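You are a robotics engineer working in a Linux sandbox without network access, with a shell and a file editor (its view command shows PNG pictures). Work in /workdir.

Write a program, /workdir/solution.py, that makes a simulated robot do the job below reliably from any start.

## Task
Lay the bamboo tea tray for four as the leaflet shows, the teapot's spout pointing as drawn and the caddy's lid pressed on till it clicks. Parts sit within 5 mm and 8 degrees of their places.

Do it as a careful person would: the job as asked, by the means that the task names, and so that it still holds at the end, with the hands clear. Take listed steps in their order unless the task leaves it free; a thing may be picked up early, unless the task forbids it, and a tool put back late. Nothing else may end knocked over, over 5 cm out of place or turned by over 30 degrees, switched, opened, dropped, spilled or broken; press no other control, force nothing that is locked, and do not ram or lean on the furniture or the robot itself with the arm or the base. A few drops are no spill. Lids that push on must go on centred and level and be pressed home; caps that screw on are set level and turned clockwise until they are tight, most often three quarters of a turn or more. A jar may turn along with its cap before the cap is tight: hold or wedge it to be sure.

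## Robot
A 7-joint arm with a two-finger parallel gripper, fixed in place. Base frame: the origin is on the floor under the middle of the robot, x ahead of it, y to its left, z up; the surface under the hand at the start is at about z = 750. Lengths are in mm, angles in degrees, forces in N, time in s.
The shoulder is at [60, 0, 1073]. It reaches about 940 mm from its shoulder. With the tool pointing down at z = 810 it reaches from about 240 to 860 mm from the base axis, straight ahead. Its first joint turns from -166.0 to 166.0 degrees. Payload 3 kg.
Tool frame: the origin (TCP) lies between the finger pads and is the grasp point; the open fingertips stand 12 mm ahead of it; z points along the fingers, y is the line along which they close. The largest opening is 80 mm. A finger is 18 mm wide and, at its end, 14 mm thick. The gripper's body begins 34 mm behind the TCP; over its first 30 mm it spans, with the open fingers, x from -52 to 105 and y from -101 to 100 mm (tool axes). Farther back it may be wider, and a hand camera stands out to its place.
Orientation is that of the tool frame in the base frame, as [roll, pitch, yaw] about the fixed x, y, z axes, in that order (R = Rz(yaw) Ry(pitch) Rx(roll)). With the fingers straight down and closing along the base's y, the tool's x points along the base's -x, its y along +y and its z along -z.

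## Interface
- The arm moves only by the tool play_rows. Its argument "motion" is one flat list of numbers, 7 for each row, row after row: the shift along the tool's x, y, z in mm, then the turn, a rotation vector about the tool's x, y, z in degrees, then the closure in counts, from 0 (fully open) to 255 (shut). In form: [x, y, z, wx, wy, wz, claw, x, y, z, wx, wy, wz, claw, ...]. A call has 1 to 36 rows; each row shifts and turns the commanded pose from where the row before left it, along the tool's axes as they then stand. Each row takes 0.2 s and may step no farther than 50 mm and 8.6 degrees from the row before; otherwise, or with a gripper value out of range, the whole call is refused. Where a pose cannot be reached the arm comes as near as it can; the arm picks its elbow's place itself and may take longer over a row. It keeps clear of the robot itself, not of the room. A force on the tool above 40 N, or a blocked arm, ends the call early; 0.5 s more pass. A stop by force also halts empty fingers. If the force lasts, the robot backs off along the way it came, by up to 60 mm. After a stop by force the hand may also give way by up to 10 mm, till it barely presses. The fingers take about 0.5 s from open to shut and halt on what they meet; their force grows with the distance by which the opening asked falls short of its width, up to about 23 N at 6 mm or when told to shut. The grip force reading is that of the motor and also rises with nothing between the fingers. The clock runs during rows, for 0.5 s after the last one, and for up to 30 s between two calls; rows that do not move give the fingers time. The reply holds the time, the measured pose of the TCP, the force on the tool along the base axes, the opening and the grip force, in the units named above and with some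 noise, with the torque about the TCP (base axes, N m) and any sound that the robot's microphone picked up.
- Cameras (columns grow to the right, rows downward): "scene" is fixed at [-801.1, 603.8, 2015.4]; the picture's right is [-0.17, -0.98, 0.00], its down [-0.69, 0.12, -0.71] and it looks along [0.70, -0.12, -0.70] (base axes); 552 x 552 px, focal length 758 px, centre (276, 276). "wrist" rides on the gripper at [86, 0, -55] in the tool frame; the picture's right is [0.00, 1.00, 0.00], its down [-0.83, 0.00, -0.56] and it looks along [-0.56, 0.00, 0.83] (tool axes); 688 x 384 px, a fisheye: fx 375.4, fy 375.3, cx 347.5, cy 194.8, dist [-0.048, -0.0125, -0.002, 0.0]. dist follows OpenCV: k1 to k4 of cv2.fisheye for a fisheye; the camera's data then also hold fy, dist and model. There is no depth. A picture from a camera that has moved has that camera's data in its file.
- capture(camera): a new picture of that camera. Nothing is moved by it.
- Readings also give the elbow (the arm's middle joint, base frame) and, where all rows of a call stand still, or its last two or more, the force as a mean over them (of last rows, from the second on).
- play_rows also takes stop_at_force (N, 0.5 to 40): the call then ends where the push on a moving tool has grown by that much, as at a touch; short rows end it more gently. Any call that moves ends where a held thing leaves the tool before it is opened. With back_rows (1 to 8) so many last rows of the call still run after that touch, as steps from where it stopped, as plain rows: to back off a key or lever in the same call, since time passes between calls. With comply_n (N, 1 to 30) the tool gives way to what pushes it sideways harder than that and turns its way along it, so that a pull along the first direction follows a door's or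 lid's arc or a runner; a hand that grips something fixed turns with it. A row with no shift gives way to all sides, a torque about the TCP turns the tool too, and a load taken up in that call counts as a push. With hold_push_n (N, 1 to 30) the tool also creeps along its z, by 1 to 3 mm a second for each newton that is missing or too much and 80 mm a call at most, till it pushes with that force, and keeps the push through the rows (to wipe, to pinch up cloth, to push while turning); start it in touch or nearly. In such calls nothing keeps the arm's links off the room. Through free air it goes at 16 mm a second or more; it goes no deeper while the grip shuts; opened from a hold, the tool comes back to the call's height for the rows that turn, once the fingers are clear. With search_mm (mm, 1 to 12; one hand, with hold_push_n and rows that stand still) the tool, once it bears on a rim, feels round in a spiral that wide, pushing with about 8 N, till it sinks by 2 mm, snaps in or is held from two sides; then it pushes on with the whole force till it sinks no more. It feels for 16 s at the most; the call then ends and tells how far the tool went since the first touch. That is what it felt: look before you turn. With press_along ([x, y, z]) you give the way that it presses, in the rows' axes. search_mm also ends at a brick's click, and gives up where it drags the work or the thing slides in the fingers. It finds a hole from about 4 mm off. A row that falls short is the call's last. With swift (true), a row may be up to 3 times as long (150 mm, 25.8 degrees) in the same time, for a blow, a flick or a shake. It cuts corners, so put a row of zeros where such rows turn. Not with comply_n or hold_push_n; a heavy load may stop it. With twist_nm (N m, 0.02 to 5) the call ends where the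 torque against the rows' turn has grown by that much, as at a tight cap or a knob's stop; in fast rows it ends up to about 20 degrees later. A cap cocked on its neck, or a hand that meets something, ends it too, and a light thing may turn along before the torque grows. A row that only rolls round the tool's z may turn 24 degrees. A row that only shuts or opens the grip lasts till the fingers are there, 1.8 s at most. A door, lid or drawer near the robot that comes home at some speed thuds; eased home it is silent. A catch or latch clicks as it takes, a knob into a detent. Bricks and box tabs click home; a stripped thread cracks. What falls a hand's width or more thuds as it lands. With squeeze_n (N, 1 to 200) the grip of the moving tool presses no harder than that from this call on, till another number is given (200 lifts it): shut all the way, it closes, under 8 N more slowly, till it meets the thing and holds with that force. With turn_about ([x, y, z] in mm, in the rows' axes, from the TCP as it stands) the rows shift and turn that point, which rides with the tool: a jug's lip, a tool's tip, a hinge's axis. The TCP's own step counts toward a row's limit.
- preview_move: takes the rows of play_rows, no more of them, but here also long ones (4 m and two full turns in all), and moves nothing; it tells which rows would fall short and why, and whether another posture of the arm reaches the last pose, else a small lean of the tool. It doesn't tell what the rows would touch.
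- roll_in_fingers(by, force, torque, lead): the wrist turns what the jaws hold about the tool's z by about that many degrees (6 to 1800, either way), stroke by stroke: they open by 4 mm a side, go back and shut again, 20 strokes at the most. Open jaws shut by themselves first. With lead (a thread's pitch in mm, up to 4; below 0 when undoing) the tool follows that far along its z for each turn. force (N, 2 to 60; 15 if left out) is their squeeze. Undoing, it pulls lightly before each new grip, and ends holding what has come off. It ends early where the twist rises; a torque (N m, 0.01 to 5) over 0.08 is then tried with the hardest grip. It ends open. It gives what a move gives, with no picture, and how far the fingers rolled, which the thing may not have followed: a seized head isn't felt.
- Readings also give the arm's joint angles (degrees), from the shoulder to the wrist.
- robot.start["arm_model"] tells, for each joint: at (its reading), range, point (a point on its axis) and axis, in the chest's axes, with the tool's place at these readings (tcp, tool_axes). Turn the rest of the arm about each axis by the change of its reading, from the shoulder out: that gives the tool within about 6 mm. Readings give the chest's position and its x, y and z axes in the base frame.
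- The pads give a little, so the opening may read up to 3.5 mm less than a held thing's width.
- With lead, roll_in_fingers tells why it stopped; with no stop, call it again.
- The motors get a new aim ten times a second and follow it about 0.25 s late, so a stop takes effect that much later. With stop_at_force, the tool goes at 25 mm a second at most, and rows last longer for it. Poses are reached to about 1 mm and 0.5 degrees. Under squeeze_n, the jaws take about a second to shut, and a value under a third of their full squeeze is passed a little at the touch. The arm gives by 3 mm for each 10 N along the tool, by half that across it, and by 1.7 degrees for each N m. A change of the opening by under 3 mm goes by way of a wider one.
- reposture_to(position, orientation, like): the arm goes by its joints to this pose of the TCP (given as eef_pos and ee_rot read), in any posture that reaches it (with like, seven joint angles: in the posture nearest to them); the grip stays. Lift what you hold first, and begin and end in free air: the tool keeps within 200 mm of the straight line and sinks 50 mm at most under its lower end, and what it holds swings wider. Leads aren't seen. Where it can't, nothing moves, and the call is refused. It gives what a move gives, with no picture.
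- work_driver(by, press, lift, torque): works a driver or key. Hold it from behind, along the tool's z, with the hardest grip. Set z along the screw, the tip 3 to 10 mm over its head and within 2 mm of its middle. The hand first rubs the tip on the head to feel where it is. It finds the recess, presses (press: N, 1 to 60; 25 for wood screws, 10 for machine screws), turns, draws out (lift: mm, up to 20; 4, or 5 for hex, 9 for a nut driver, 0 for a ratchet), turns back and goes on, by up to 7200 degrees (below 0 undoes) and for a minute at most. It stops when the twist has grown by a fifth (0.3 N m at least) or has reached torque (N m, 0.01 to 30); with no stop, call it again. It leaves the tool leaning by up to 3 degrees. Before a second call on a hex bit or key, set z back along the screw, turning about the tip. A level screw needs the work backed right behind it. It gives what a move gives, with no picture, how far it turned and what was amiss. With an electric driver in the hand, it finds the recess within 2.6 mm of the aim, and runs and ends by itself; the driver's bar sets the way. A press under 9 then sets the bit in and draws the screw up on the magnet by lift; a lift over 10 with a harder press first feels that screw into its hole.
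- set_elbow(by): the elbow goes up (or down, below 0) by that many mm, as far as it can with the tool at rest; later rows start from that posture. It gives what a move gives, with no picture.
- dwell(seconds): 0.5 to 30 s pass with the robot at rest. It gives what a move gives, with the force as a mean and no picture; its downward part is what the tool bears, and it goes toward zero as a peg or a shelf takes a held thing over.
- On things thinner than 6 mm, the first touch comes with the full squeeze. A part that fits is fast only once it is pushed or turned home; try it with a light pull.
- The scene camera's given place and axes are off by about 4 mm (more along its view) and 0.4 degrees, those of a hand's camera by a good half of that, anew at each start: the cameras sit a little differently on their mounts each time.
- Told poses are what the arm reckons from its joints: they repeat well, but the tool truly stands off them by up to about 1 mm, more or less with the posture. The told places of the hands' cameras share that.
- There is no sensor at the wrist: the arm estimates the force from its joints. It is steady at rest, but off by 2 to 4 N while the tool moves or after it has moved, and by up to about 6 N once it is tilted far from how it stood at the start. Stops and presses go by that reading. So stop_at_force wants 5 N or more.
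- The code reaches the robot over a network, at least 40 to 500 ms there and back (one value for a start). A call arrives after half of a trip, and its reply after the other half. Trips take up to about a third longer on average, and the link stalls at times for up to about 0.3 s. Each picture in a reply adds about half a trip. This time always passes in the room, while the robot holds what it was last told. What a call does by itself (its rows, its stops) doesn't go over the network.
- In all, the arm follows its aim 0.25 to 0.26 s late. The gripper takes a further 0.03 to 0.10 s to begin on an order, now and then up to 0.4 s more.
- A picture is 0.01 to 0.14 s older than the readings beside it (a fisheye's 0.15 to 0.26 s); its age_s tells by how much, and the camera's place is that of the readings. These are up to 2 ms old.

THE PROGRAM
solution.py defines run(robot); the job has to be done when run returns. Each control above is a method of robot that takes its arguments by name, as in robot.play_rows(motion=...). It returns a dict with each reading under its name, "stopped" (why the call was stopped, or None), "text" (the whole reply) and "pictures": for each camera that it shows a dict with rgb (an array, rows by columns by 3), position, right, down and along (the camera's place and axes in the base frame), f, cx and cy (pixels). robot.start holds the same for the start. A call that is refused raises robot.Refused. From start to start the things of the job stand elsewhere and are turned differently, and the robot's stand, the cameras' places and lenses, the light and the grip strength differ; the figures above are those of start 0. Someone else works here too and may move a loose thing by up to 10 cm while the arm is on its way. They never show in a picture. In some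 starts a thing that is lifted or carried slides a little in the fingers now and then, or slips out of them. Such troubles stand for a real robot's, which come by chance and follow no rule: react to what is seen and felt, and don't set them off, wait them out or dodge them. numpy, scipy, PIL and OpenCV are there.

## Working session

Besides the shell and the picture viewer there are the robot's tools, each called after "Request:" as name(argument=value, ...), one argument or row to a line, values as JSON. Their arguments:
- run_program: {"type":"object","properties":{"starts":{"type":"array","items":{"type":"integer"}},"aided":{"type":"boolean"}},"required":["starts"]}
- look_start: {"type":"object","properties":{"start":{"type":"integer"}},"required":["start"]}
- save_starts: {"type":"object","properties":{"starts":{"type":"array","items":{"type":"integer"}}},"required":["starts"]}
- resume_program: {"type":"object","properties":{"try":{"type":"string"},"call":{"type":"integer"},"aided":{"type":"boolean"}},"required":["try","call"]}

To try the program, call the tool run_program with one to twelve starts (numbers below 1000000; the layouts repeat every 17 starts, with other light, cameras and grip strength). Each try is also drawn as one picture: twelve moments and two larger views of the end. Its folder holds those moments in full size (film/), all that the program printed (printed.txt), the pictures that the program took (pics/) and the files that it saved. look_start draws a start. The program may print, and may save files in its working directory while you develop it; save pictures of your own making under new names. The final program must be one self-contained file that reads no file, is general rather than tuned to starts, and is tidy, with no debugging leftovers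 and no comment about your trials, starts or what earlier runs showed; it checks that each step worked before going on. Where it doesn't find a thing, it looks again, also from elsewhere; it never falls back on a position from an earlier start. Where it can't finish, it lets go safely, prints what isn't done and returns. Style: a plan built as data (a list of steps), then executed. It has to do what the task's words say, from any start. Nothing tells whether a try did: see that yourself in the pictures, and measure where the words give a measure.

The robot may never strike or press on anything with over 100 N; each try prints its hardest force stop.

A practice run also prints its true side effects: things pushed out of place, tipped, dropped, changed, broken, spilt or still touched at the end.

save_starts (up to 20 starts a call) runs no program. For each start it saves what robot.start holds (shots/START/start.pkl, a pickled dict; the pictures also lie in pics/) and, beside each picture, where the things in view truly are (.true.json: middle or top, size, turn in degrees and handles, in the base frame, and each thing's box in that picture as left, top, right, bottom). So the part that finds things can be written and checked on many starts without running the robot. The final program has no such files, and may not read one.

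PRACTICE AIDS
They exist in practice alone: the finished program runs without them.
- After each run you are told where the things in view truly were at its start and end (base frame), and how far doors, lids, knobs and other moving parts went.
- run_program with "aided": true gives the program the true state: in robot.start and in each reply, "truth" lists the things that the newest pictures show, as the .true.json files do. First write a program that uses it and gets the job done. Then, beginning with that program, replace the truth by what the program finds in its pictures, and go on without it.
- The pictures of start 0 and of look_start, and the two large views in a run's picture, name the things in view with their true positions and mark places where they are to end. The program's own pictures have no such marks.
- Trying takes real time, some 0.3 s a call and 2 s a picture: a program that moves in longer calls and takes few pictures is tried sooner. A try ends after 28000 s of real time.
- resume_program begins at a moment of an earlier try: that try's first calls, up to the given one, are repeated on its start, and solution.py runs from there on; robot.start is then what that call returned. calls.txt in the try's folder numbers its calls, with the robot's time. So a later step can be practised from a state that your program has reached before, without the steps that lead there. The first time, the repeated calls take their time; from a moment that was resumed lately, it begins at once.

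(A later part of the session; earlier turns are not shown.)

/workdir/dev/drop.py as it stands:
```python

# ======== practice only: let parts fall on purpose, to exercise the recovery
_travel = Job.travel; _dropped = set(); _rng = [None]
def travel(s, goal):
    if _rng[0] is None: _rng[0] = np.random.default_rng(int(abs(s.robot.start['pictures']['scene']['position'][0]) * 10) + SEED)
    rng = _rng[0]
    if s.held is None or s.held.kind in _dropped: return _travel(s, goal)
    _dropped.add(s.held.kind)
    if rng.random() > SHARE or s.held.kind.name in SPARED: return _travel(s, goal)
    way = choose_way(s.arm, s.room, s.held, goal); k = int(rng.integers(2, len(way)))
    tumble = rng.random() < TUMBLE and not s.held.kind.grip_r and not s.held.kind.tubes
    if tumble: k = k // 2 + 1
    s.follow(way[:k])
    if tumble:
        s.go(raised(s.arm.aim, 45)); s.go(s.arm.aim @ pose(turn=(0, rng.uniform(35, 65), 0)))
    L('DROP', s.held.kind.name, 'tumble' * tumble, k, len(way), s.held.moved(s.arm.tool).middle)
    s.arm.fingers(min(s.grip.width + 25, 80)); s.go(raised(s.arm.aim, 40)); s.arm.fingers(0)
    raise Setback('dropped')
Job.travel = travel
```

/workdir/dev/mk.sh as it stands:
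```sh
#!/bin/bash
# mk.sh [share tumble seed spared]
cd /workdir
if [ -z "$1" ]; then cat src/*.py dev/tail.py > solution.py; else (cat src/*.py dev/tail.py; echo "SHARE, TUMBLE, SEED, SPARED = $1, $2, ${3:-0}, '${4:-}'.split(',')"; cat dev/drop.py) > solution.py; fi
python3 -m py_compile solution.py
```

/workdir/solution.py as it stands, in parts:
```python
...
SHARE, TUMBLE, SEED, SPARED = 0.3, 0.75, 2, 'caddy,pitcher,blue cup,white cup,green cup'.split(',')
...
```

```bash
cd /workdir && bash dev/mk.sh && grep -c "SHARE" solution.py; cat dev/tail.py | head -120; cat dev/sum.py
```

```text
0


# ======== DEV
import pickle, traceback, time, builtins
np.set_printoptions(precision=1, suppress=True, linewidth=200)
_out = open('log.txt', 'w'); _looks = []; _fits = []; _rooms = []; _n = [0]
def L(*a): builtins.print(*a, file=_out, flush=True)
def print(*a):
    L('PRINT', *a)
    if not a[0].startswith('Setback'): builtins.print(*a)
def P(T): return f'{T[:3, 3]}{turn_of(T)}'
def PP(p): return 'None' if p is None else f'{p.kind.name} m{p.merit:.2f} e{p.evidence:.0f} {p.middle.round()} l{lean_of(p.pose):.0f}'
class _Spy:
    def __init__(s, r): s._r = r; s.start = r.start; s.Refused = r.Refused
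    def __getattr__(s, name):
        def call(**kw):
            if _n[0] > 850: raise RuntimeError('call limit')
            rep = getattr(s._r, name)(**kw); _n[0] += 1
            if name == 'capture':
                _looks.append(dict(pic=dict(rep['pictures']['wrist'], rgb=None), truth=rep.get('truth'), call=_n[0]))
            else:
                extra = [l for l in rep['text'].split('\n') if l.split(':')[0] not in ('clock', 'eef_pos', 'ee_rot', 'contact_force', 'wrist_torque', 'opening', 'grip_force', 'joint angles', 'elbow', "joints allow a turn about the tool's z of", 'chest position', 'chest axes', 'stops so far')]
                L(f"    #{_n[0]} {name[:4]} n{len(kw.get('motion', [])) // 7} t{rep.get('clock')} p{rep.get('eef_pos')} F{rep.get('contact_force')} o{rep.get('opening')} g{rep.get('grip_force')} J{np.round(rep.get('joint angles', [])).astype(int)}", ' '.join(extra).replace("the force on the tool changed by as much as was asked; the commanded pose now lies on the row's line, as far along as the tool got", 'TOUCH').replace('(the readings are from after the stop); the commanded pose is now the measured one', '[reset]').replace('; the commanded pose is now the measured one', ''))
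            return rep
        return call
_look = Job.look
def look(s):
    v = _look(s); v.id = len(_looks) - 1; _looks[-1].update(tool=v.tool, opening=s.arm.opening, mount=s.mount); return v
Job.look = look
def _wrap(name, before=None, after=None):
    f = getattr(Job, name)
    def g(s, *a, **k):
        b = before(s, *a) if before else None
        r = s._r = f(s, *a, **k)
        if after: after(s, b, *a)
        return r
    setattr(Job, name, g)
def _rec(tag, kind, guess, found, ids, others=()): _fits.append((tag, kind.name, guess, found, ids, [(p.kind.name, p.pose.copy()) for p in others]))
def _snap(room): return (room.tray, room.leaflet, room.mats, [(p.kind.name, p.pose.copy()) for p in room.loose], {k: (p.kind.name, p.pose.copy()) for k, p in room.laid.items()})
_fit_part = fit_part
def fit_part(guess, views, others=(), *a, **k):
    r = _fit_part(guess, views, others, *a, **k)
    if k.get('trust', 1):
        L(f'  fit {r.kind.name} v{[v.id for v in views]} merit {r.merit if 'trust' not in k else r.support:.2f} at {r.foot} d{r.foot - guess.foot} {turn_of(inverse(guess.pose) @ r.pose)}'); _rec('fit' if 'trust' not in k else 'check', r.kind, guess.pose, r.pose, [v.id for v in views], others)
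    return r
_choose_grip = choose_grip
def choose_grip(arm, room, part, *a):
    g = _choose_grip(arm, room, part, *a); _rooms.append(('grip', _n[0], _snap(room), room.loose.index(part)))
    if g: T = part.pose @ g.hand; L(f'  grip {part.kind.name} l{lean_of(part.pose):.0f} tilt {-np.degrees(np.arcsin(T[2, 0])):.0f} gap {room.hand_clearance(T, g.width, g.spread, part):.1f} stretch {arm.stretch(T):.0f} twist {arm.twist(T):.0f} after {lean_of(stance(part.moved(inverse(T)), g.width)):.0f}')
    return g
_choose_parking = choose_parking
def choose_parking(arm, room, held, g):
    T = _choose_parking(arm, room, held, g)
    if T is not None: L(f'  park {PP(held.moved(T))} tilt {-np.degrees(np.arcsin(T[2, 0])):.0f} gap {room.hand_clearance(T, g.width, g.slack):.1f} twist {arm.twist(T):.0f}')
    return T
_find_stray = find_stray
def find_stray(kind, views, *a):
    t = time.process_time(); r = _find_stray(kind, views, *a)
    L(f'  stray v{views[0].id if views else None}+{len(views)} {time.process_time() - t:.0f}s', '; '.join(PP(p) for p in r[:2])); return r
def _true(p):
    T = [t for l in _looks[-3:] for t in (l['truth'] or []) if 'tilt' in t and apart(t['centre'], p.middle) < 30 and t['size'][0] < 200]
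    return {(t['name'], *t['centre'], t['tilt']) for t in T}
def _held(s, b, *a):
    L(f'  held v{len(_looks) - 1} merit {s.held.merit:.2f} foot d{s.held.foot - b[:3, 3]} turn {turn_of(s.held.pose @ inverse(b))} o{s.arm.opening}'); _rec('held', s.held.kind, s.arm.tool @ b, s.arm.tool @ s.held.pose, [len(_looks) - 1])
_wrap('see_held', lambda s, *a: s.held.pose.copy(), _held)
for _a in ('lay', 'press'): _wrap(_a, lambda s, step: L('STEP', step.part, 'call', _n[0], 'cpu', round(time.process_time())))
_wrap('seat', lambda s, *a: _n[0], lambda s, b, *a: L('  short', round(s._r, 1), 'calls', _n[0] - b))
_wrap('examine', lambda s, g: _rooms.append(('examine', len(_looks), _snap(s.room), g.kind.name, g.pose)), lambda s, b, g: L('  examined', PP(s._r), 'TRUE', _true(g)))
_wrap('follow_tray', lambda s, v: s.room.tray, lambda s, b, v: (not s._r or np.abs(b - s.room.tray).max() > 1.5) and L('  TRAY moved', s._r, v.id, P(inverse(b) @ s.room.tray)))
_wrap('take_stock', lambda s, views, *a: _rooms.append(('stock', len(_looks) - len(views), _snap(s.room), len(views), *a)), lambda s, b, *a: L('  stock missing', [k.name for k in s.room.missing()]))
_wrap('survey', None, lambda s, b: L('tray', P(s.room.tray), 'mount', P(inverse(NOMINAL_MOUNT) @ s.mount), 'leaf', P(inverse(s.room.tray) @ s.room.leaflet), 'mats', len(s.room.mats), len(s.room.loose), min((round(float(p.merit), 2), p.kind.name) for p in s.room.loose)))
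_run = run
def run(robot):
    try: _run(_Spy(robot))
    except Exception: L(traceback.format_exc(-3)); builtins.print('CRASH')
    pickle.dump((_looks, _fits), open('dev.pkl', 'wb')); pickle.dump(_rooms, open('rooms.pkl', 'wb'))
import sys,re
for run in [a for a in sys.argv[1:] if a[0]!='-']:
    print('==',run)
    step='';line=[]
    for l in open(run+'/log.txt'):
        l=re.sub(r'(\d)\.(?=[ \]])',r'\1',re.sub(r'\[ +','[',re.sub(r'(?<=\S) +',' ',l.rstrip())))
        v=[float(x) for x in re.findall(r'-?\d+\.?\d*',l.split('merit')[-1])]
        if l.startswith('STEP'): step=l[5:].split(' call')[0]
        elif l.startswith('  short'):
            a=l.split();line.append(f'{step[:3]}{step[-1]} {a[1]}'+(f'/{a[3]}' if int(a[3])>3 else ''))
        elif l.startswith('    #'):
            t=re.sub(r'.*J\[[^]]*\] ?','',l);t=re.sub(r'mean force: \[[^]]*\]','',t);t=re.sub(r'stopped in row \d+: TOUCH','',t).strip()
            n_=locals().get('n_',0)+('out of reach' in t)
            if t and t!='heard: snap' and not('out of reach' in t and n_>6): print(' ',step,re.sub(r' J\[.*','',l.strip()),t[:160])
        elif l.startswith('  held'):
            if v[0]<.4 or (max(map(abs,v[1:4]))>2.5 or max(map(abs,v[4:7]))>3) and step!='pot dish': print(' ',step,l.strip())
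        elif l.startswith('  fit'):
            if v[0]<.36 or max(map(abs,v[4:7]))>2.5: print(l[:100])
        elif l.startswith('  grip'):
            if float(re.search(r'gap (\S+)',l)[1])<2 or ' l0 ' not in l: print(l)
        elif l.startswith('tray'): print('  ',l[l.index('mats'):])
        elif 'out of reach' in l: pass
        elif l.startswith('  stray') and '-s' not in sys.argv or l in('  stock missing []','PRINT Setback: dropped.') or 'held thing left' in l: pass
        else: print(l.replace('PRINT ','')[:200])
    if '-q' not in sys.argv: print('  ',' '.join(line))
```

Request:
run_program(
  starts=[102,103,104,108,111,112,113,114,115],
)

```text
start 102: the program ran to its end; ended at 823 s after 367 calls; force stops 0; side effects: none; picture: runs/016_start102/film.png
truly, at the start (base frame, mm): bamboo tea tray middle [416.0, 394.0, 766.0], turned -45.0 degrees; pot dish middle [149.0, 369.0, 758.0], turned 176.0 degrees; teapot middle [118.0, 621.0, 782.0], turned -48.0 degrees; infuser middle [23.0, 570.0, 777.0], turned -48.0 degrees; teapot lid middle [82.0, 465.0, 769.0], turned 33.0 degrees; tea pitcher middle [326.0, 727.0, 781.0], turned 149.0 degrees; tea strainer middle [221.0, 666.0, 764.0], turned -153.0 degrees; tea caddy middle [804.0, 256.0, 781.0], turned -58.0 degrees; coaster middle [272.0, 271.0, 756.0], turned 28.0 degrees; tea cup middle [730.0, 306.0, 767.0], turned -131.0 degrees; coaster middle [665.0, 71.0, 760.0], turned -130.0 degrees; tea cup middle [588.0, 229.0, 771.0], turned -45.0 degrees; coaster middle [360.0, 171.0, 756.0], turned -156.0 degrees; tea cup middle [706.0, 132.0, 771.0], turned -139.0 degrees; coaster middle [517.0, 42.0, 760.0], turned 81.0 degrees; tea cup middle [813.0, 68.0, 767.0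], turned 46.0 degrees
truly, at the end (base frame, mm): bamboo tea tray middle [417.0, 394.0, 766.0], turned -45.0 degrees; pot dish middle [378.0, 494.0, 786.0], turned -158.0 degrees; teapot middle [378.0, 493.0, 811.0], turned -45.0 degrees; infuser middle [376.0, 495.0, 827.0], turned -82.0 degrees; teapot lid middle [377.0, 495.0, 858.0], turned -1.0 degrees; tea pitcher middle [472.0, 407.0, 809.0], turned 145.0 degrees; tea strainer middle [474.0, 407.0, 842.0], turned 172.0 degrees; tea caddy middle [536.0, 344.0, 809.0], turned -43.0 degrees; coaster middle [285.0, 436.0, 784.0], turned 45.0 degrees; tea cup middle [284.0, 437.0, 804.0], turned -96.0 degrees; coaster middle [459.0, 263.0, 784.0], turned -66.0 degrees; tea cup middle [342.0, 378.0, 804.0], turned -50.0 degrees; coaster middle [342.0, 377.0, 784.0], turned -112.0 degrees; tea cup middle [401.0, 320.0, 804.0], turned -114.0 degrees; coaster middle [400.0, 320.0, 784.0], turned 46.0 degrees; tea cup middle [459.0, 263.0, 804.0], turned 81.0 degrees
The tray is laid for four.

start 103: the program ran to its end; ended at 767 s after 358 calls; force stops 0; side effects: none; picture: runs/016_start103/film.png
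truly, at the start (base frame, mm): bamboo tea tray middle [477.0, 443.0, 766.0], turned -45.0 degrees; pot dish middle [139.0, 525.0, 762.0], turned -52.0 degrees; teapot middle [167.0, 651.0, 782.0], turned -45.0 degrees; infuser middle [83.0, 758.0, 773.0], turned 111.0 degrees; teapot lid middle [232.0, 385.0, 765.0], turned -80.0 degrees; tea pitcher middle [252.0, 706.0, 785.0], turned -173.0 degrees; tea strainer middle [405.0, 752.0, 760.0], turned -54.0 degrees; tea caddy middle [790.0, 346.0, 781.0], turned -87.0 degrees; coaster middle [765.0, 46.0, 756.0], turned -145.0 degrees; tea cup middle [734.0, 255.0, 771.0], turned -132.0 degrees; coaster middle [503.0, 157.0, 760.0], turned 28.0 degrees; tea cup middle [789.0, 212.0, 771.0], turned -39.0 degrees; coaster middle [369.0, 273.0, 756.0], turned -65.0 degrees; tea cup middle [624.0, 28.0, 771.0], turned -49.0 degrees; coaster middle [616.0, 190.0, 760.0], turned 49.0 degrees; tea cup middle [656.0, 281.0, 771.0], turned -117.0 degrees
truly, at the end (base frame, mm): bamboo tea tray middle [477.0, 443.0, 766.0], turned -45.0 degrees; pot dish middle [438.0, 542.0, 786.0], turned -24.0 degrees; teapot middle [439.0, 542.0, 811.0], turned -45.0 degrees; infuser middle [438.0, 543.0, 827.0], turned 75.0 degrees; teapot lid middle [439.0, 544.0, 858.0], turned -94.0 degrees; tea pitcher middle [532.0, 456.0, 809.0], turned 149.0 degrees; tea strainer middle [532.0, 456.0, 842.0], turned 122.0 degrees; tea caddy middle [598.0, 394.0, 809.0], turned -92.0 degrees; coaster middle [520.0, 312.0, 784.0], turned -130.0 degrees; tea cup middle [345.0, 484.0, 804.0], turned -77.0 degrees; coaster middle [404.0, 427.0, 784.0], turned 24.0 degrees; tea cup middle [404.0, 426.0, 804.0], turned -4.0 degrees; coaster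 middle [345.0, 484.0, 784.0], turned -50.0 degrees; tea cup middle [462.0, 369.0, 804.0], turned -3.0 degrees; coaster middle [462.0, 369.0, 784.0], turned 35.0 degrees; tea cup middle [520.0, 311.0, 804.0], turned -71.0 degrees
The tray is laid for four.

start 104: the program ran to its end; ended at 604 s after 341 calls; force stops 0; side effects: none; picture: runs/016_start104/film.png
truly, at the start (base frame, mm): bamboo tea tray middle [526.0, 134.0, 766.0], turned -91.0 degrees; pot dish middle [378.0, 392.0, 762.0], turned -90.0 degrees; teapot middle [478.0, 492.0, 782.0], turned -90.0 degrees; infuser middle [452.0, 629.0, 773.0], turned 143.0 degrees; teapot lid middle [483.0, 369.0, 769.0], turned -90.0 degrees; tea pitcher middle [637.0, 644.0, 781.0], turned -31.0 degrees; tea strainer middle [686.0, 537.0, 760.0], turned 119.0 degrees; tea caddy middle [578.0, -200.0, 785.0], turned -57.0 degrees; coaster middle [350.0, 14.0, 756.0], turned 118.0 degrees; tea cup middle [751.0, -367.0, 767.0], turned 72.0 degrees; coaster middle [474.0, -152.0, 760.0], turned 60.0 degrees; tea cup middle [573.0, -87.0, 771.0], turned -7.0 degrees; coaster middle [430.0, -362.0, 756.0], turned 41.0 degrees; tea cup middle [448.0, -263.0, 771.0], turned 39.0 degrees; coaster middle [385.0, -101.0, 760.0], turned -177.0 degrees; tea cup middle [550.0, -360.0, 767.0], turned -155.0 degrees
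truly, at the end (base frame, mm): bamboo tea tray middle [526.0, 134.0, 766.0], turned -91.0 degrees; pot dish middle [569.0, 232.0, 786.0], turned -110.0 degrees; teapot middle [569.0, 231.0, 811.0], turned -91.0 degrees; infuser middle [570.0, 233.0, 827.0], turned 112.0 degrees; teapot lid middle [571.0, 233.0, 858.0], turned -90.0 degrees; tea pitcher middle [572.0, 105.0, 809.0], turned 118.0 degrees; tea strainer middle [573.0, 104.0, 842.0], turned -61.0 degrees; tea caddy middle [573.0, 14.0, 809.0], turned -37.0 degrees; coaster middle [462.0, 259.0, 784.0], turned 114.0 degrees; tea cup middle [463.0, 259.0, 804.0], turned 131.0 degrees; coaster middle [462.0, 94.0, 784.0], turned 50.0 degrees; tea cup middle [463.0, 176.0, 804.0], turned 62.0 degrees; coaster middle [461.0, 12.0, 784.0], turned 61.0 degrees; tea cup middle [461.0, 94.0, 804.0], turned 98.0 degrees; coaster middle [463.0, 176.0, 784.0], turned -68.0 degrees; tea cup middle [460.0, 12.0, 804.0], turned -115.0 degrees
The tray is laid for four.

start 108: the program ran to its end; ended at 646 s after 341 calls; force stops 0; side effects: none; picture: runs/016_start108/film.png
truly, at the start (base frame, mm): bamboo tea tray middle [416.0, 394.0, 766.0], turned -45.0 degrees; pot dish middle [131.0, 474.0, 762.0], turned -45.0 degrees; teapot middle [-26.0, 666.0, 778.0], turned 171.0 degrees; infuser middle [42.0, 535.0, 777.0], turned 155.0 degrees; teapot lid middle [175.0, 378.0, 765.0], turned 84.0 degrees; tea pitcher middle [181.0, 643.0, 785.0], turned 7.0 degrees; tea strainer middle [259.0, 793.0, 760.0], turned 146.0 degrees; tea caddy middle [779.0, 59.0, 781.0], turned -133.0 degrees; coaster middle [272.0, 282.0, 756.0], turned -20.0 degrees; tea cup middle [909.0, 171.0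, 767.0], turned -107.0 degrees; coaster middle [373.0, 187.0, 756.0], turned 176.0 degrees; tea cup middle [802.0, 261.0, 767.0], turned -92.0 degrees; coaster middle [584.0, -7.0, 760.0], turned -45.0 degrees; tea cup middle [660.0, 200.0, 771.0], turned 94.0 degrees; coaster middle [729.0, -8.0, 756.0], turned 54.0 degrees; tea cup middle [619.0, 282.0, 771.0], turned 69.0 degrees
truly, at the end (base frame, mm): bamboo tea tray middle [416.0, 394.0, 766.0], turned -45.0 degrees; pot dish middle [377.0, 494.0, 786.0], turned -72.0 degrees; teapot middle [379.0, 494.0, 811.0], turned -45.0 degrees; infuser middle [378.0, 495.0, 827.0], turned 120.0 degrees; teapot lid middle [378.0, 496.0, 858.0], turned 69.0 degrees; tea pitcher middle [471.0, 407.0, 809.0], turned -27.0 degrees; tea strainer middle [472.0, 407.0, 842.0], turned 111.0 degrees; tea caddy middle [536.0, 345.0, 809.0], turned -108.0 degrees; coaster middle [284.0, 436.0, 784.0], turned -15.0 degrees; tea cup middle [285.0, 435.0, 804.0], turned -151.0 degrees; coaster middle [343.0, 378.0, 784.0], turned -139.0 degrees; tea cup middle [343.0, 378.0, 804.0], turned -67.0 degrees; coaster middle [400.0, 322.0, 784.0], turned -39.0 degrees; tea cup middle [400.0, 321.0, 804.0], turned 95.0 degrees; coaster middle [458.0, 263.0, 784.0], turned 57.0 degrees; tea cup middle [458.0, 262.0, 804.0], turned 95.0 degrees
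The tray is laid for four.

start 111: the program ran to its end; ended at 649 s after 340 calls; force stops 1, the hardest at 40 N; side effects: none; picture: runs/016_start111/film.png
truly, at the start (base frame, mm): bamboo tea tray middle [573.0, 84.0, 766.0], turned -90.0 degrees; pot dish middle [428.0, 342.0, 762.0], turned -90.0 degrees; teapot middle [528.0, 442.0, 782.0], turned -90.0 degrees; infuser middle [389.0, 501.0, 777.0], turned 127.0 degrees; teapot lid middle [528.0, 639.0, 765.0], turned -163.0 degrees; tea pitcher middle [738.0, 484.0, 781.0], turned 160.0 degrees; tea strainer middle [637.0, 553.0, 761.0], turned 160.0 degrees; tea caddy middle [658.0, -318.0, 785.0], turned -90.0 degrees; coaster middle [392.0, 214.0, 756.0], turned 138.0 degrees; tea cup middle [596.0, -416.0, 767.0], turned -24.0 degrees; coaster middle [423.0, -235.0, 760.0], turned 127.0 degrees; tea cup middle [761.0, -344.0, 767.0], turned 83.0 degrees; coaster middle [408.0, -421.0, 756.0], turned -107.0 degrees; tea cup middle [541.0, -234.0, 771.0], turned -62.0 degrees; coaster middle [371.0, -38.0, 756.0], turned -18.0 degrees; tea cup middle [678.0, -225.0, 771.0], turned -164.0 degrees
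truly, at the end (base frame, mm): bamboo tea tray middle [573.0, 84.0, 766.0], turned -90.0 degrees; pot dish middle [616.0, 182.0, 786.0], turned -102.0 degrees; teapot middle [616.0, 181.0, 811.0], turned -90.0 degrees; infuser middle [616.0, 182.0, 827.0], turned 87.0 degrees; teapot lid middle [618.0, 182.0, 858.0], turned 167.0 degrees; tea pitcher middle [621.0, 54.0, 809.0], turned -50.0 degrees; tea strainer middle [621.0, 54.0, 842.0], turned 80.0 degrees; tea caddy middle [623.0, -37.0, 809.0], turned -60.0 degrees; coaster middle [510.0, 208.0, 784.0], turned 128.0 degrees; tea cup middle [509.0, 206.0, 804.0], turned 37.0 degrees; coaster middle [509.0, 43.0, 784.0], turned 117.0 degrees; tea cup middle [509.0, 125.0, 804.0], turned 133.0 degrees; coaster middle [509.0, -40.0, 784.0], turned -87.0 degrees; tea cup middle [509.0, 43.0, 804.0], turned -42.0 degrees; coaster middle [510.0, 125.0, 784.0], turned -38.0 degrees; tea cup middle [509.0, -40.0, 804.0], turned -144.0 degrees
The tray is laid for four.

start 112: the program ran to its end; ended at 720 s after 376 calls; force stops 0; side effects: none; picture: runs/016_start112/film.png
truly, at the start (base frame, mm): bamboo tea tray middle [310.0, 429.0, 766.0], turned -45.0 degrees; pot dish middle [15.0, 529.0, 762.0], turned 135.0 degrees; teapot middle [-123.0, 729.0, 778.0], turned -2.0 degrees; infuser middle [82.0, 656.0, 777.0], turned 72.0 degrees; teapot lid middle [126.0, 351.0, 765.0], turned -75.0 degrees; tea pitcher middle [25.0, 828.0, 781.0], turned -6.0 degrees; tea strainer middle [223.0, 769.0, 760.0], turned 103.0 degrees; tea caddy middle [633.0, 243.0, 785.0], turned 60.0 degrees; coaster middle [545.0, 190.0, 760.0], turned 33.0 degrees; tea cup middle [684.0, 315.0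, 767.0], turned 53.0 degrees; coaster middle [278.0, 216.0, 756.0], turned -93.0 degrees; tea cup middle [503.0, 289.0, 771.0], turned -115.0 degrees; coaster middle [415.0, 104.0, 760.0], turned 126.0 degrees; tea cup middle [464.0, 222.0, 771.0], turned 113.0 degrees; coaster middle [641.0, 33.0, 756.0], turned 94.0 degrees; tea cup middle [461.0, 499.0, 767.0], turned -31.0 degrees
truly, at the end (base frame, mm): bamboo tea tray middle [310.0, 429.0, 766.0], turned -45.0 degrees; pot dish middle [271.0, 528.0, 786.0], turned 120.0 degrees; teapot middle [272.0, 529.0, 811.0], turned -45.0 degrees; infuser middle [270.0, 530.0, 827.0], turned 47.0 degrees; teapot lid middle [271.0, 530.0, 858.0], turned -90.0 degrees; tea pitcher middle [365.0, 442.0, 809.0], turned -42.0 degrees; tea strainer middle [366.0, 443.0, 842.0], turned 88.0 degrees; tea caddy middle [431.0, 379.0, 809.0], turned 85.0 degrees; coaster middle [296.0, 355.0, 784.0], turned 87.0 degrees; tea cup middle [178.0, 471.0, 804.0], turned 82.0 degrees; coaster middle [179.0, 471.0, 784.0], turned -57.0 degrees; tea cup middle [236.0, 414.0, 804.0], turned -46.0 degrees; coaster middle [236.0, 413.0, 784.0], turned -179.0 degrees; tea cup middle [295.0, 355.0, 804.0], turned 137.0 degrees; coaster middle [352.0, 297.0, 784.0], turned -178.0 degrees; tea cup middle [351.0, 297.0, 804.0], turned -46.0 degrees
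The tray is laid for four.

start 113: the program ran to its end; ended at 986 s after 488 calls; force stops 0; side effects: none; picture: runs/016_start113/film.png
truly, at the start (base frame, mm): bamboo tea tray middle [523.0, -16.0, 766.0], turned -90.0 degrees; pot dish middle [378.0, 242.0, 762.0], turned -90.0 degrees; teapot middle [478.0, 342.0, 782.0], turned -90.0 degrees; infuser middle [469.0, 505.0, 773.0], turned 93.0 degrees; teapot lid middle [483.0, 219.0, 769.0], turned -90.0 degrees; tea pitcher middle [623.0, 392.0, 785.0], turned 119.0 degrees; tea strainer middle [783.0, 239.0, 760.0], turned 66.0 degrees; tea caddy middle [601.0, -377.0, 785.0], turned -94.0 degrees; coaster middle [342.0, 21.0, 756.0], turned 56.0 degrees; tea cup middle [709.0, -480.0, 767.0], turned -159.0 degrees; coaster middle [359.0, -360.0, 760.0], turned 159.0 degrees; tea cup middle [600.0, -233.0, 771.0], turned 6.0 degrees; coaster middle [443.0, -252.0, 760.0], turned 111.0 degrees; tea cup middle [490.0, -416.0, 771.0], turned -50.0 degrees; coaster middle [306.0, -79.0, 756.0], turned -9.0 degrees; tea cup middle [692.0, -401.0, 767.0], turned 11.0 degrees
truly, at the end (base frame, mm): bamboo tea tray middle [523.0, -16.0, 766.0], turned -90.0 degrees; pot dish middle [566.0, 83.0, 786.0], turned -120.0 degrees; teapot middle [567.0, 80.0, 811.0], turned -90.0 degrees; infuser middle [568.0, 82.0, 827.0], turned 54.0 degrees; teapot lid middle [568.0, 82.0, 858.0], turned -100.0 degrees; tea pitcher middle [571.0, -46.0, 809.0], turned 78.0 degrees; tea strainer middle [572.0, -46.0, 842.0], turned 103.0 degrees; tea caddy middle [572.0, -137.0, 809.0], turned -74.0 degrees; coaster middle [459.0, 108.0, 784.0], turned 55.0 degrees; tea cup middle [459.0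, 107.0, 804.0], turned -69.0 degrees; coaster middle [459.0, -57.0, 784.0], turned -151.0 degrees; tea cup middle [460.0, 25.0, 804.0], turned -54.0 degrees; coaster middle [460.0, 25.0, 784.0], turned -139.0 degrees; tea cup middle [459.0, -58.0, 804.0], turned -10.0 degrees; coaster middle [458.0, -139.0, 784.0], turned 56.0 degrees; tea cup middle [458.0, -140.0, 804.0], turned 16.0 degrees
The tray is laid for four.

start 114: the program ran to its end; ended at 599 s after 339 calls; force stops 0; side effects: none; picture: runs/016_start114/film.png
truly, at the start (base frame, mm): bamboo tea tray middle [443.0, 487.0, 766.0], turned -44.0 degrees; pot dish middle [240.0, 390.0, 758.0], turned 3.0 degrees; teapot middle [100.0, 607.0, 782.0], turned -59.0 degrees; infuser middle [15.0, 781.0, 773.0], turned -10.0 degrees; teapot lid middle [251.0, 621.0, 769.0], turned -58.0 degrees; tea pitcher middle [272.0, 848.0, 781.0], turned -111.0 degrees; tea strainer middle [224.0, 728.0, 764.0], turned -156.0 degrees; tea caddy middle [790.0, 128.0, 781.0], turned 117.0 degrees; coaster middle [539.0, 212.0, 760.0], turned -20.0 degrees; tea cup middle [732.0, 198.0, 771.0], turned 82.0 degrees; coaster middle [618.0, 154.0, 760.0], turned -49.0 degrees; tea cup middle [641.0, 347.0, 771.0], turned 100.0 degrees; coaster middle [584.0, 64.0, 760.0], turned -45.0 degrees; tea cup middle [669.0, 1.0, 767.0], turned -62.0 degrees; coaster middle [340.0, 317.0, 756.0], turned 145.0 degrees; tea cup middle [759.0, 367.0, 767.0], turned -144.0 degrees
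truly, at the end (base frame, mm): bamboo tea tray middle [443.0, 487.0, 766.0], turned -44.0 degrees; pot dish middle [402.0, 586.0, 786.0], turned 30.0 degrees; teapot middle [403.0, 584.0, 811.0], turned -44.0 degrees; infuser middle [401.0, 585.0, 827.0], turned -45.0 degrees; teapot lid middle [402.0, 586.0, 858.0], turned -61.0 degrees; tea pitcher middle [499.0, 500.0, 809.0], turned 15.0 degrees; tea strainer middle [499.0, 500.0, 842.0], turned -179.0 degrees; tea caddy middle [564.0, 439.0, 809.0], turned 154.0 degrees; coaster middle [369.0, 469.0, 784.0], turned -24.0 degrees; tea cup middle [310.0, 525.0, 804.0], turned 129.0 degrees; coaster middle [428.0, 412.0, 784.0], turned -53.0 degrees; tea cup middle [369.0, 469.0, 804.0], turned 147.0 degrees; coaster middle [487.0, 356.0, 784.0], turned -39.0 degrees; tea cup middle [428.0, 412.0, 804.0], turned -16.0 degrees; coaster middle [310.0, 526.0, 784.0], turned 162.0 degrees; tea cup middle [487.0, 356.0, 804.0], turned -128.0 degrees
The tray is laid for four.

start 115: the program ran to its end; ended at 659 s after 340 calls; force stops 0; side effects: none; picture: runs/016_start115/film.png
truly, at the start (base frame, mm): bamboo tea tray middle [623.0, 134.0, 766.0], turned -90.0 degrees; pot dish middle [469.0, 419.0, 762.0], turned -72.0 degrees; teapot middle [578.0, 492.0, 782.0], turned -90.0 degrees; infuser middle [555.0, 616.0, 773.0], turned 106.0 degrees; teapot lid middle [651.0, 359.0, 769.0], turned -67.0 degrees; tea pitcher middle [698.0, 458.0, 785.0], turned 126.0 degrees; tea strainer middle [659.0, 655.0, 760.0], turned 77.0 degrees; tea caddy middle [714.0, -385.0, 781.0], turned -85.0 degrees; coaster middle [437.0, 36.0, 756.0], turned 27.0 degrees; tea cup middle [621.0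, -288.0, 771.0], turned -163.0 degrees; coaster middle [520.0, -94.0, 760.0], turned 176.0 degrees; tea cup middle [664.0, -91.0, 771.0], turned 129.0 degrees; coaster middle [431.0, -341.0, 756.0], turned -180.0 degrees; tea cup middle [621.0, -386.0, 767.0], turned -166.0 degrees; coaster middle [555.0, -202.0, 760.0], turned -13.0 degrees; tea cup middle [775.0, -47.0, 767.0], turned -88.0 degrees
truly, at the end (base frame, mm): bamboo tea tray middle [623.0, 134.0, 766.0], turned -90.0 degrees; pot dish middle [666.0, 232.0, 786.0], turned -82.0 degrees; teapot middle [667.0, 232.0, 811.0], turned -90.0 degrees; infuser middle [667.0, 233.0, 827.0], turned 76.0 degrees; teapot lid middle [668.0, 232.0, 858.0], turned -97.0 degrees; tea pitcher middle [670.0, 104.0, 809.0], turned 96.0 degrees; tea strainer middle [670.0, 104.0, 842.0], turned -143.0 degrees; tea caddy middle [672.0, 14.0, 809.0], turned -55.0 degrees; coaster middle [559.0, 257.0, 784.0], turned 47.0 degrees; tea cup middle [559.0, 257.0, 804.0], turned -103.0 degrees; coaster middle [559.0, 175.0, 784.0], turned -124.0 degrees; tea cup middle [559.0, 175.0, 804.0], turned -161.0 degrees; coaster middle [558.0, 10.0, 784.0], turned -60.0 degrees; tea cup middle [559.0, 93.0, 804.0], turned -127.0 degrees; coaster middle [559.0, 93.0, 784.0], turned -23.0 degrees; tea cup middle [559.0, 10.0, 804.0], turned -88.0 degrees
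The tray is laid for four.
```

```bash
cd /workdir; python3 dev/sum.py runs/016_* | cut -c1-220 | head -120
```

```text
== runs/016_start102
   mats 2 16 (0.49, 'teapot lid')
  coaster 1 #192 play n13 t430.6 p[279.4, 427.4, 814.9] F[1.2, 0.3, -1.5] o0.0 g30.9 stopped in row 12: the held thing left the tool
  examined coaster m0.64 e207 [242 342 756] l0 TRUE set()
The tray is laid for four.
   poth -0.4 teat 0.6 infr 0.2 tead 0.8 cady 0.4 pitr 0.6 cadd 0.9 strr 0.5 coa1 0.5 coa2 0.6 coa3 0.5 coa4 0.9 grep 0.8 whip 0.0 blup 0.9 yelp 0.4
== runs/016_start103
   mats 2 16 (0.49, 'blue cup')
  fit pitcher v[34] merit 0.02 at [251.4 707 754 ] d[-1.1 0.1 0 ] [0 0 0]
Setback: the pitcher has just been moved.
  fit pitcher v[35, 36, 37] merit 0.03 at [258.8 712.1 754 ] d[6.3 5.2 0 ] [-0 0 -0]
  examined pitcher m0.56 e128 [168 663 785] l0 TRUE set()
The tray is laid for four.
   poth 0.4 teat -0.1 infr 1.1 tead 1.3 cady 0.8 pitr 0.2 cadd 0.8 strr 0.2 coa1 0.7 coa2 0.2 coa3 -0.0 coa4 0.2 grep 0.2 whip -0.1 blup -0.1 yelp -0.3
== runs/016_start104
   mats 2 16 (0.44, 'teapot lid')
The tray is laid for four.
   poth -0.0 teat 0.3 infr -0.4 tead 0.3 cady 0.4 pitr 1.0 cadd 0.3 strr 0.5 coa1 0.7 coa2 0.9 coa3 0.6 coa4 0.6 grep 0.4 whip 0.1 blup 0.2 yelp 0.4
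== runs/016_start108
   mats 2 16 (0.43, 'teapot lid')
The tray is laid for four.
   poth -0.3 teat 0.4 infr 0.3 tead 1.6 cady -0.1 pitr 0.2 cadd 1.0 strr 1.0 coa1 0.6 coa2 0.5 coa3 0.4 coa4 0.5 grep -0.1 whip 0.5 blup 0.2 yelp -0.2
== runs/016_start111
   mats 2 16 (0.45, 'white cup')
  pot dish #40 play n2 t82.4 p[597.4, 218.7, 803.2] F[-1.1, 1.0, -1.5] o18.9 g0.1 stopped in row 1: the force on the tool passed its limit at 40 N [reset]
The tray is laid for four.
   poth -0.6 teat 0.0 infr -0.1 tead -0.4 cady 0.6 pitr 0.2 cadd 0.7 strr 0.3 coa1 0.7 coa2 0.4 coa3 0.7 coa4 0.6 grep 0.0 whip 0.8 blup -0.1 yelp 0.3
== runs/016_start112
   mats 2 16 (0.51, 'blue cup')
Setback: the teapot does not sit on its place.
  examined teapot m0.64 e228 [271 530 811] l0 TRUE set()
  pitcher held v47 merit 0.52 foot d[2.7 -0.2 10.2] turn [0 -0.7 -0 ] o55.7
The tray is laid for four.
   poth -0.6 teat 1.5 teat 0.1 infr -0.1 tead 0.7 cady 0.6 pitr 1.4 cadd 0.6 strr 0.4 coa1 0.8 coa2 1.0 coa3 0.7 coa4 0.6 grep -0.5 whip 0.2 blup 0.5 yelp 1.4
== runs/016_start113
   mats 2 16 (0.47, 'green cup')
  teapot held v19 merit 0.27 foot d[0 0 0] turn [0 0 -0] o77.4
Setback: the teapot has shifted in the fingers.
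  park teapot m0.27 e185 [421 323 783] l0 tilt -0 gap 39.7 twist -2
  teapot held v20 merit 0.34 foot d[0.1 -3.5 -0.2] turn [6.3 -0.5 1.4] o77.4
  park teapot m0.34 e185 [421 323 783] l0 tilt -1 gap 39.4 twist -0
  examined teapot m0.55 e214 [421 325 783] l0 TRUE set()
  teapot held v31 merit 0.32 foot d[0.2 0 0.8] turn [-0.2 -0.2 0.3] o77.0
Setback: the teapot does not sit on its place.
  fit pot dish v[33, 34] merit 0.35 at [565.6 83.2 777.6] d[-0.4 0.7 0 ] [-0 -0 -0]
  examined teapot m0.60 e209 [566 82 810] l0 TRUE set()
  teapot held v43 merit 0.44 foot d[2.7 0.5 -0.2] turn [-1.3 1.6 0 ] o77.4
  fit coaster v[70] merit -0.23 at [343.3 19.5 750 ] d[1.1 -1.7 -0 ] [0 0 0]
Setback: the coaster has just been moved.
  fit coaster v[73, 74, 75] merit -0.35 at [347.9 18 750 ] d[5.7 -3.2 0 ] [-0 -0 -0]
  examined coaster m0.68 e229 [354 93 756] l0 TRUE set()
  coaster 2 #306 play n17 t621.5 p[474.0, -47.4, 840.4] F[-2.0, 0.0, 0.2] o0.0 g26.1 stopped in row 12: the held thing left the tool
  examined coaster m0.54 e102 [403 -65 777] l63 TRUE set()
  grip coaster l63 tilt -5 gap 6.3 stretch 284 twist 12 after 15
  park coaster m0.54 e102 [424 -316 767] l15 tilt -53 gap 8.5 twist 81
  park coaster m0.89 e102 [424 -316 767] l15 tilt -53 gap 8.8 twist 81
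  examined coaster m0.69 e249 [425 -315 760] l0 TRUE set()
  TRAY moved True 113 [-0 1.6 -0.4][0 -0 0.1]
The tray is laid for four.
   poth -0.2 teat 0.5 teat -0.5 infr 0.5 tead 0.2 cady 0.7 pitr 0.2 cadd 0.6 strr 0.5 coa1 0.7 coa2 0.5 coa3 0.8 coa4 0.4 grep 0.6 whip 0.0 blup 0.3 yelp -0.2
== runs/016_start114
   mats 2 16 (0.5, 'teapot lid')
The tray is laid for four.
   poth 0.3 teat 0.4 infr 1.2 tead 0.2 cady 0.2 pitr 0.6 cadd 0.3 strr 0.6 coa1 0.8 coa2 0.6 coa3 0.5 coa4 0.6 grep -0.3 whip -0.4 blup -0.2 yelp -0.4
== runs/016_start115
   mats 2 16 (0.5, 'teapot lid')
The tray is laid for four.
   poth -0.2 teat 1.1 infr 0.2 tead 0.9 cady 0.5 pitr -0.0 cadd 0.3 strr 0.5 coa1 0.8 coa2 0.5 coa3 0.7 coa4 0.1 grep -0.2 whip 0.2 blup -0.3 yelp 0.3
```

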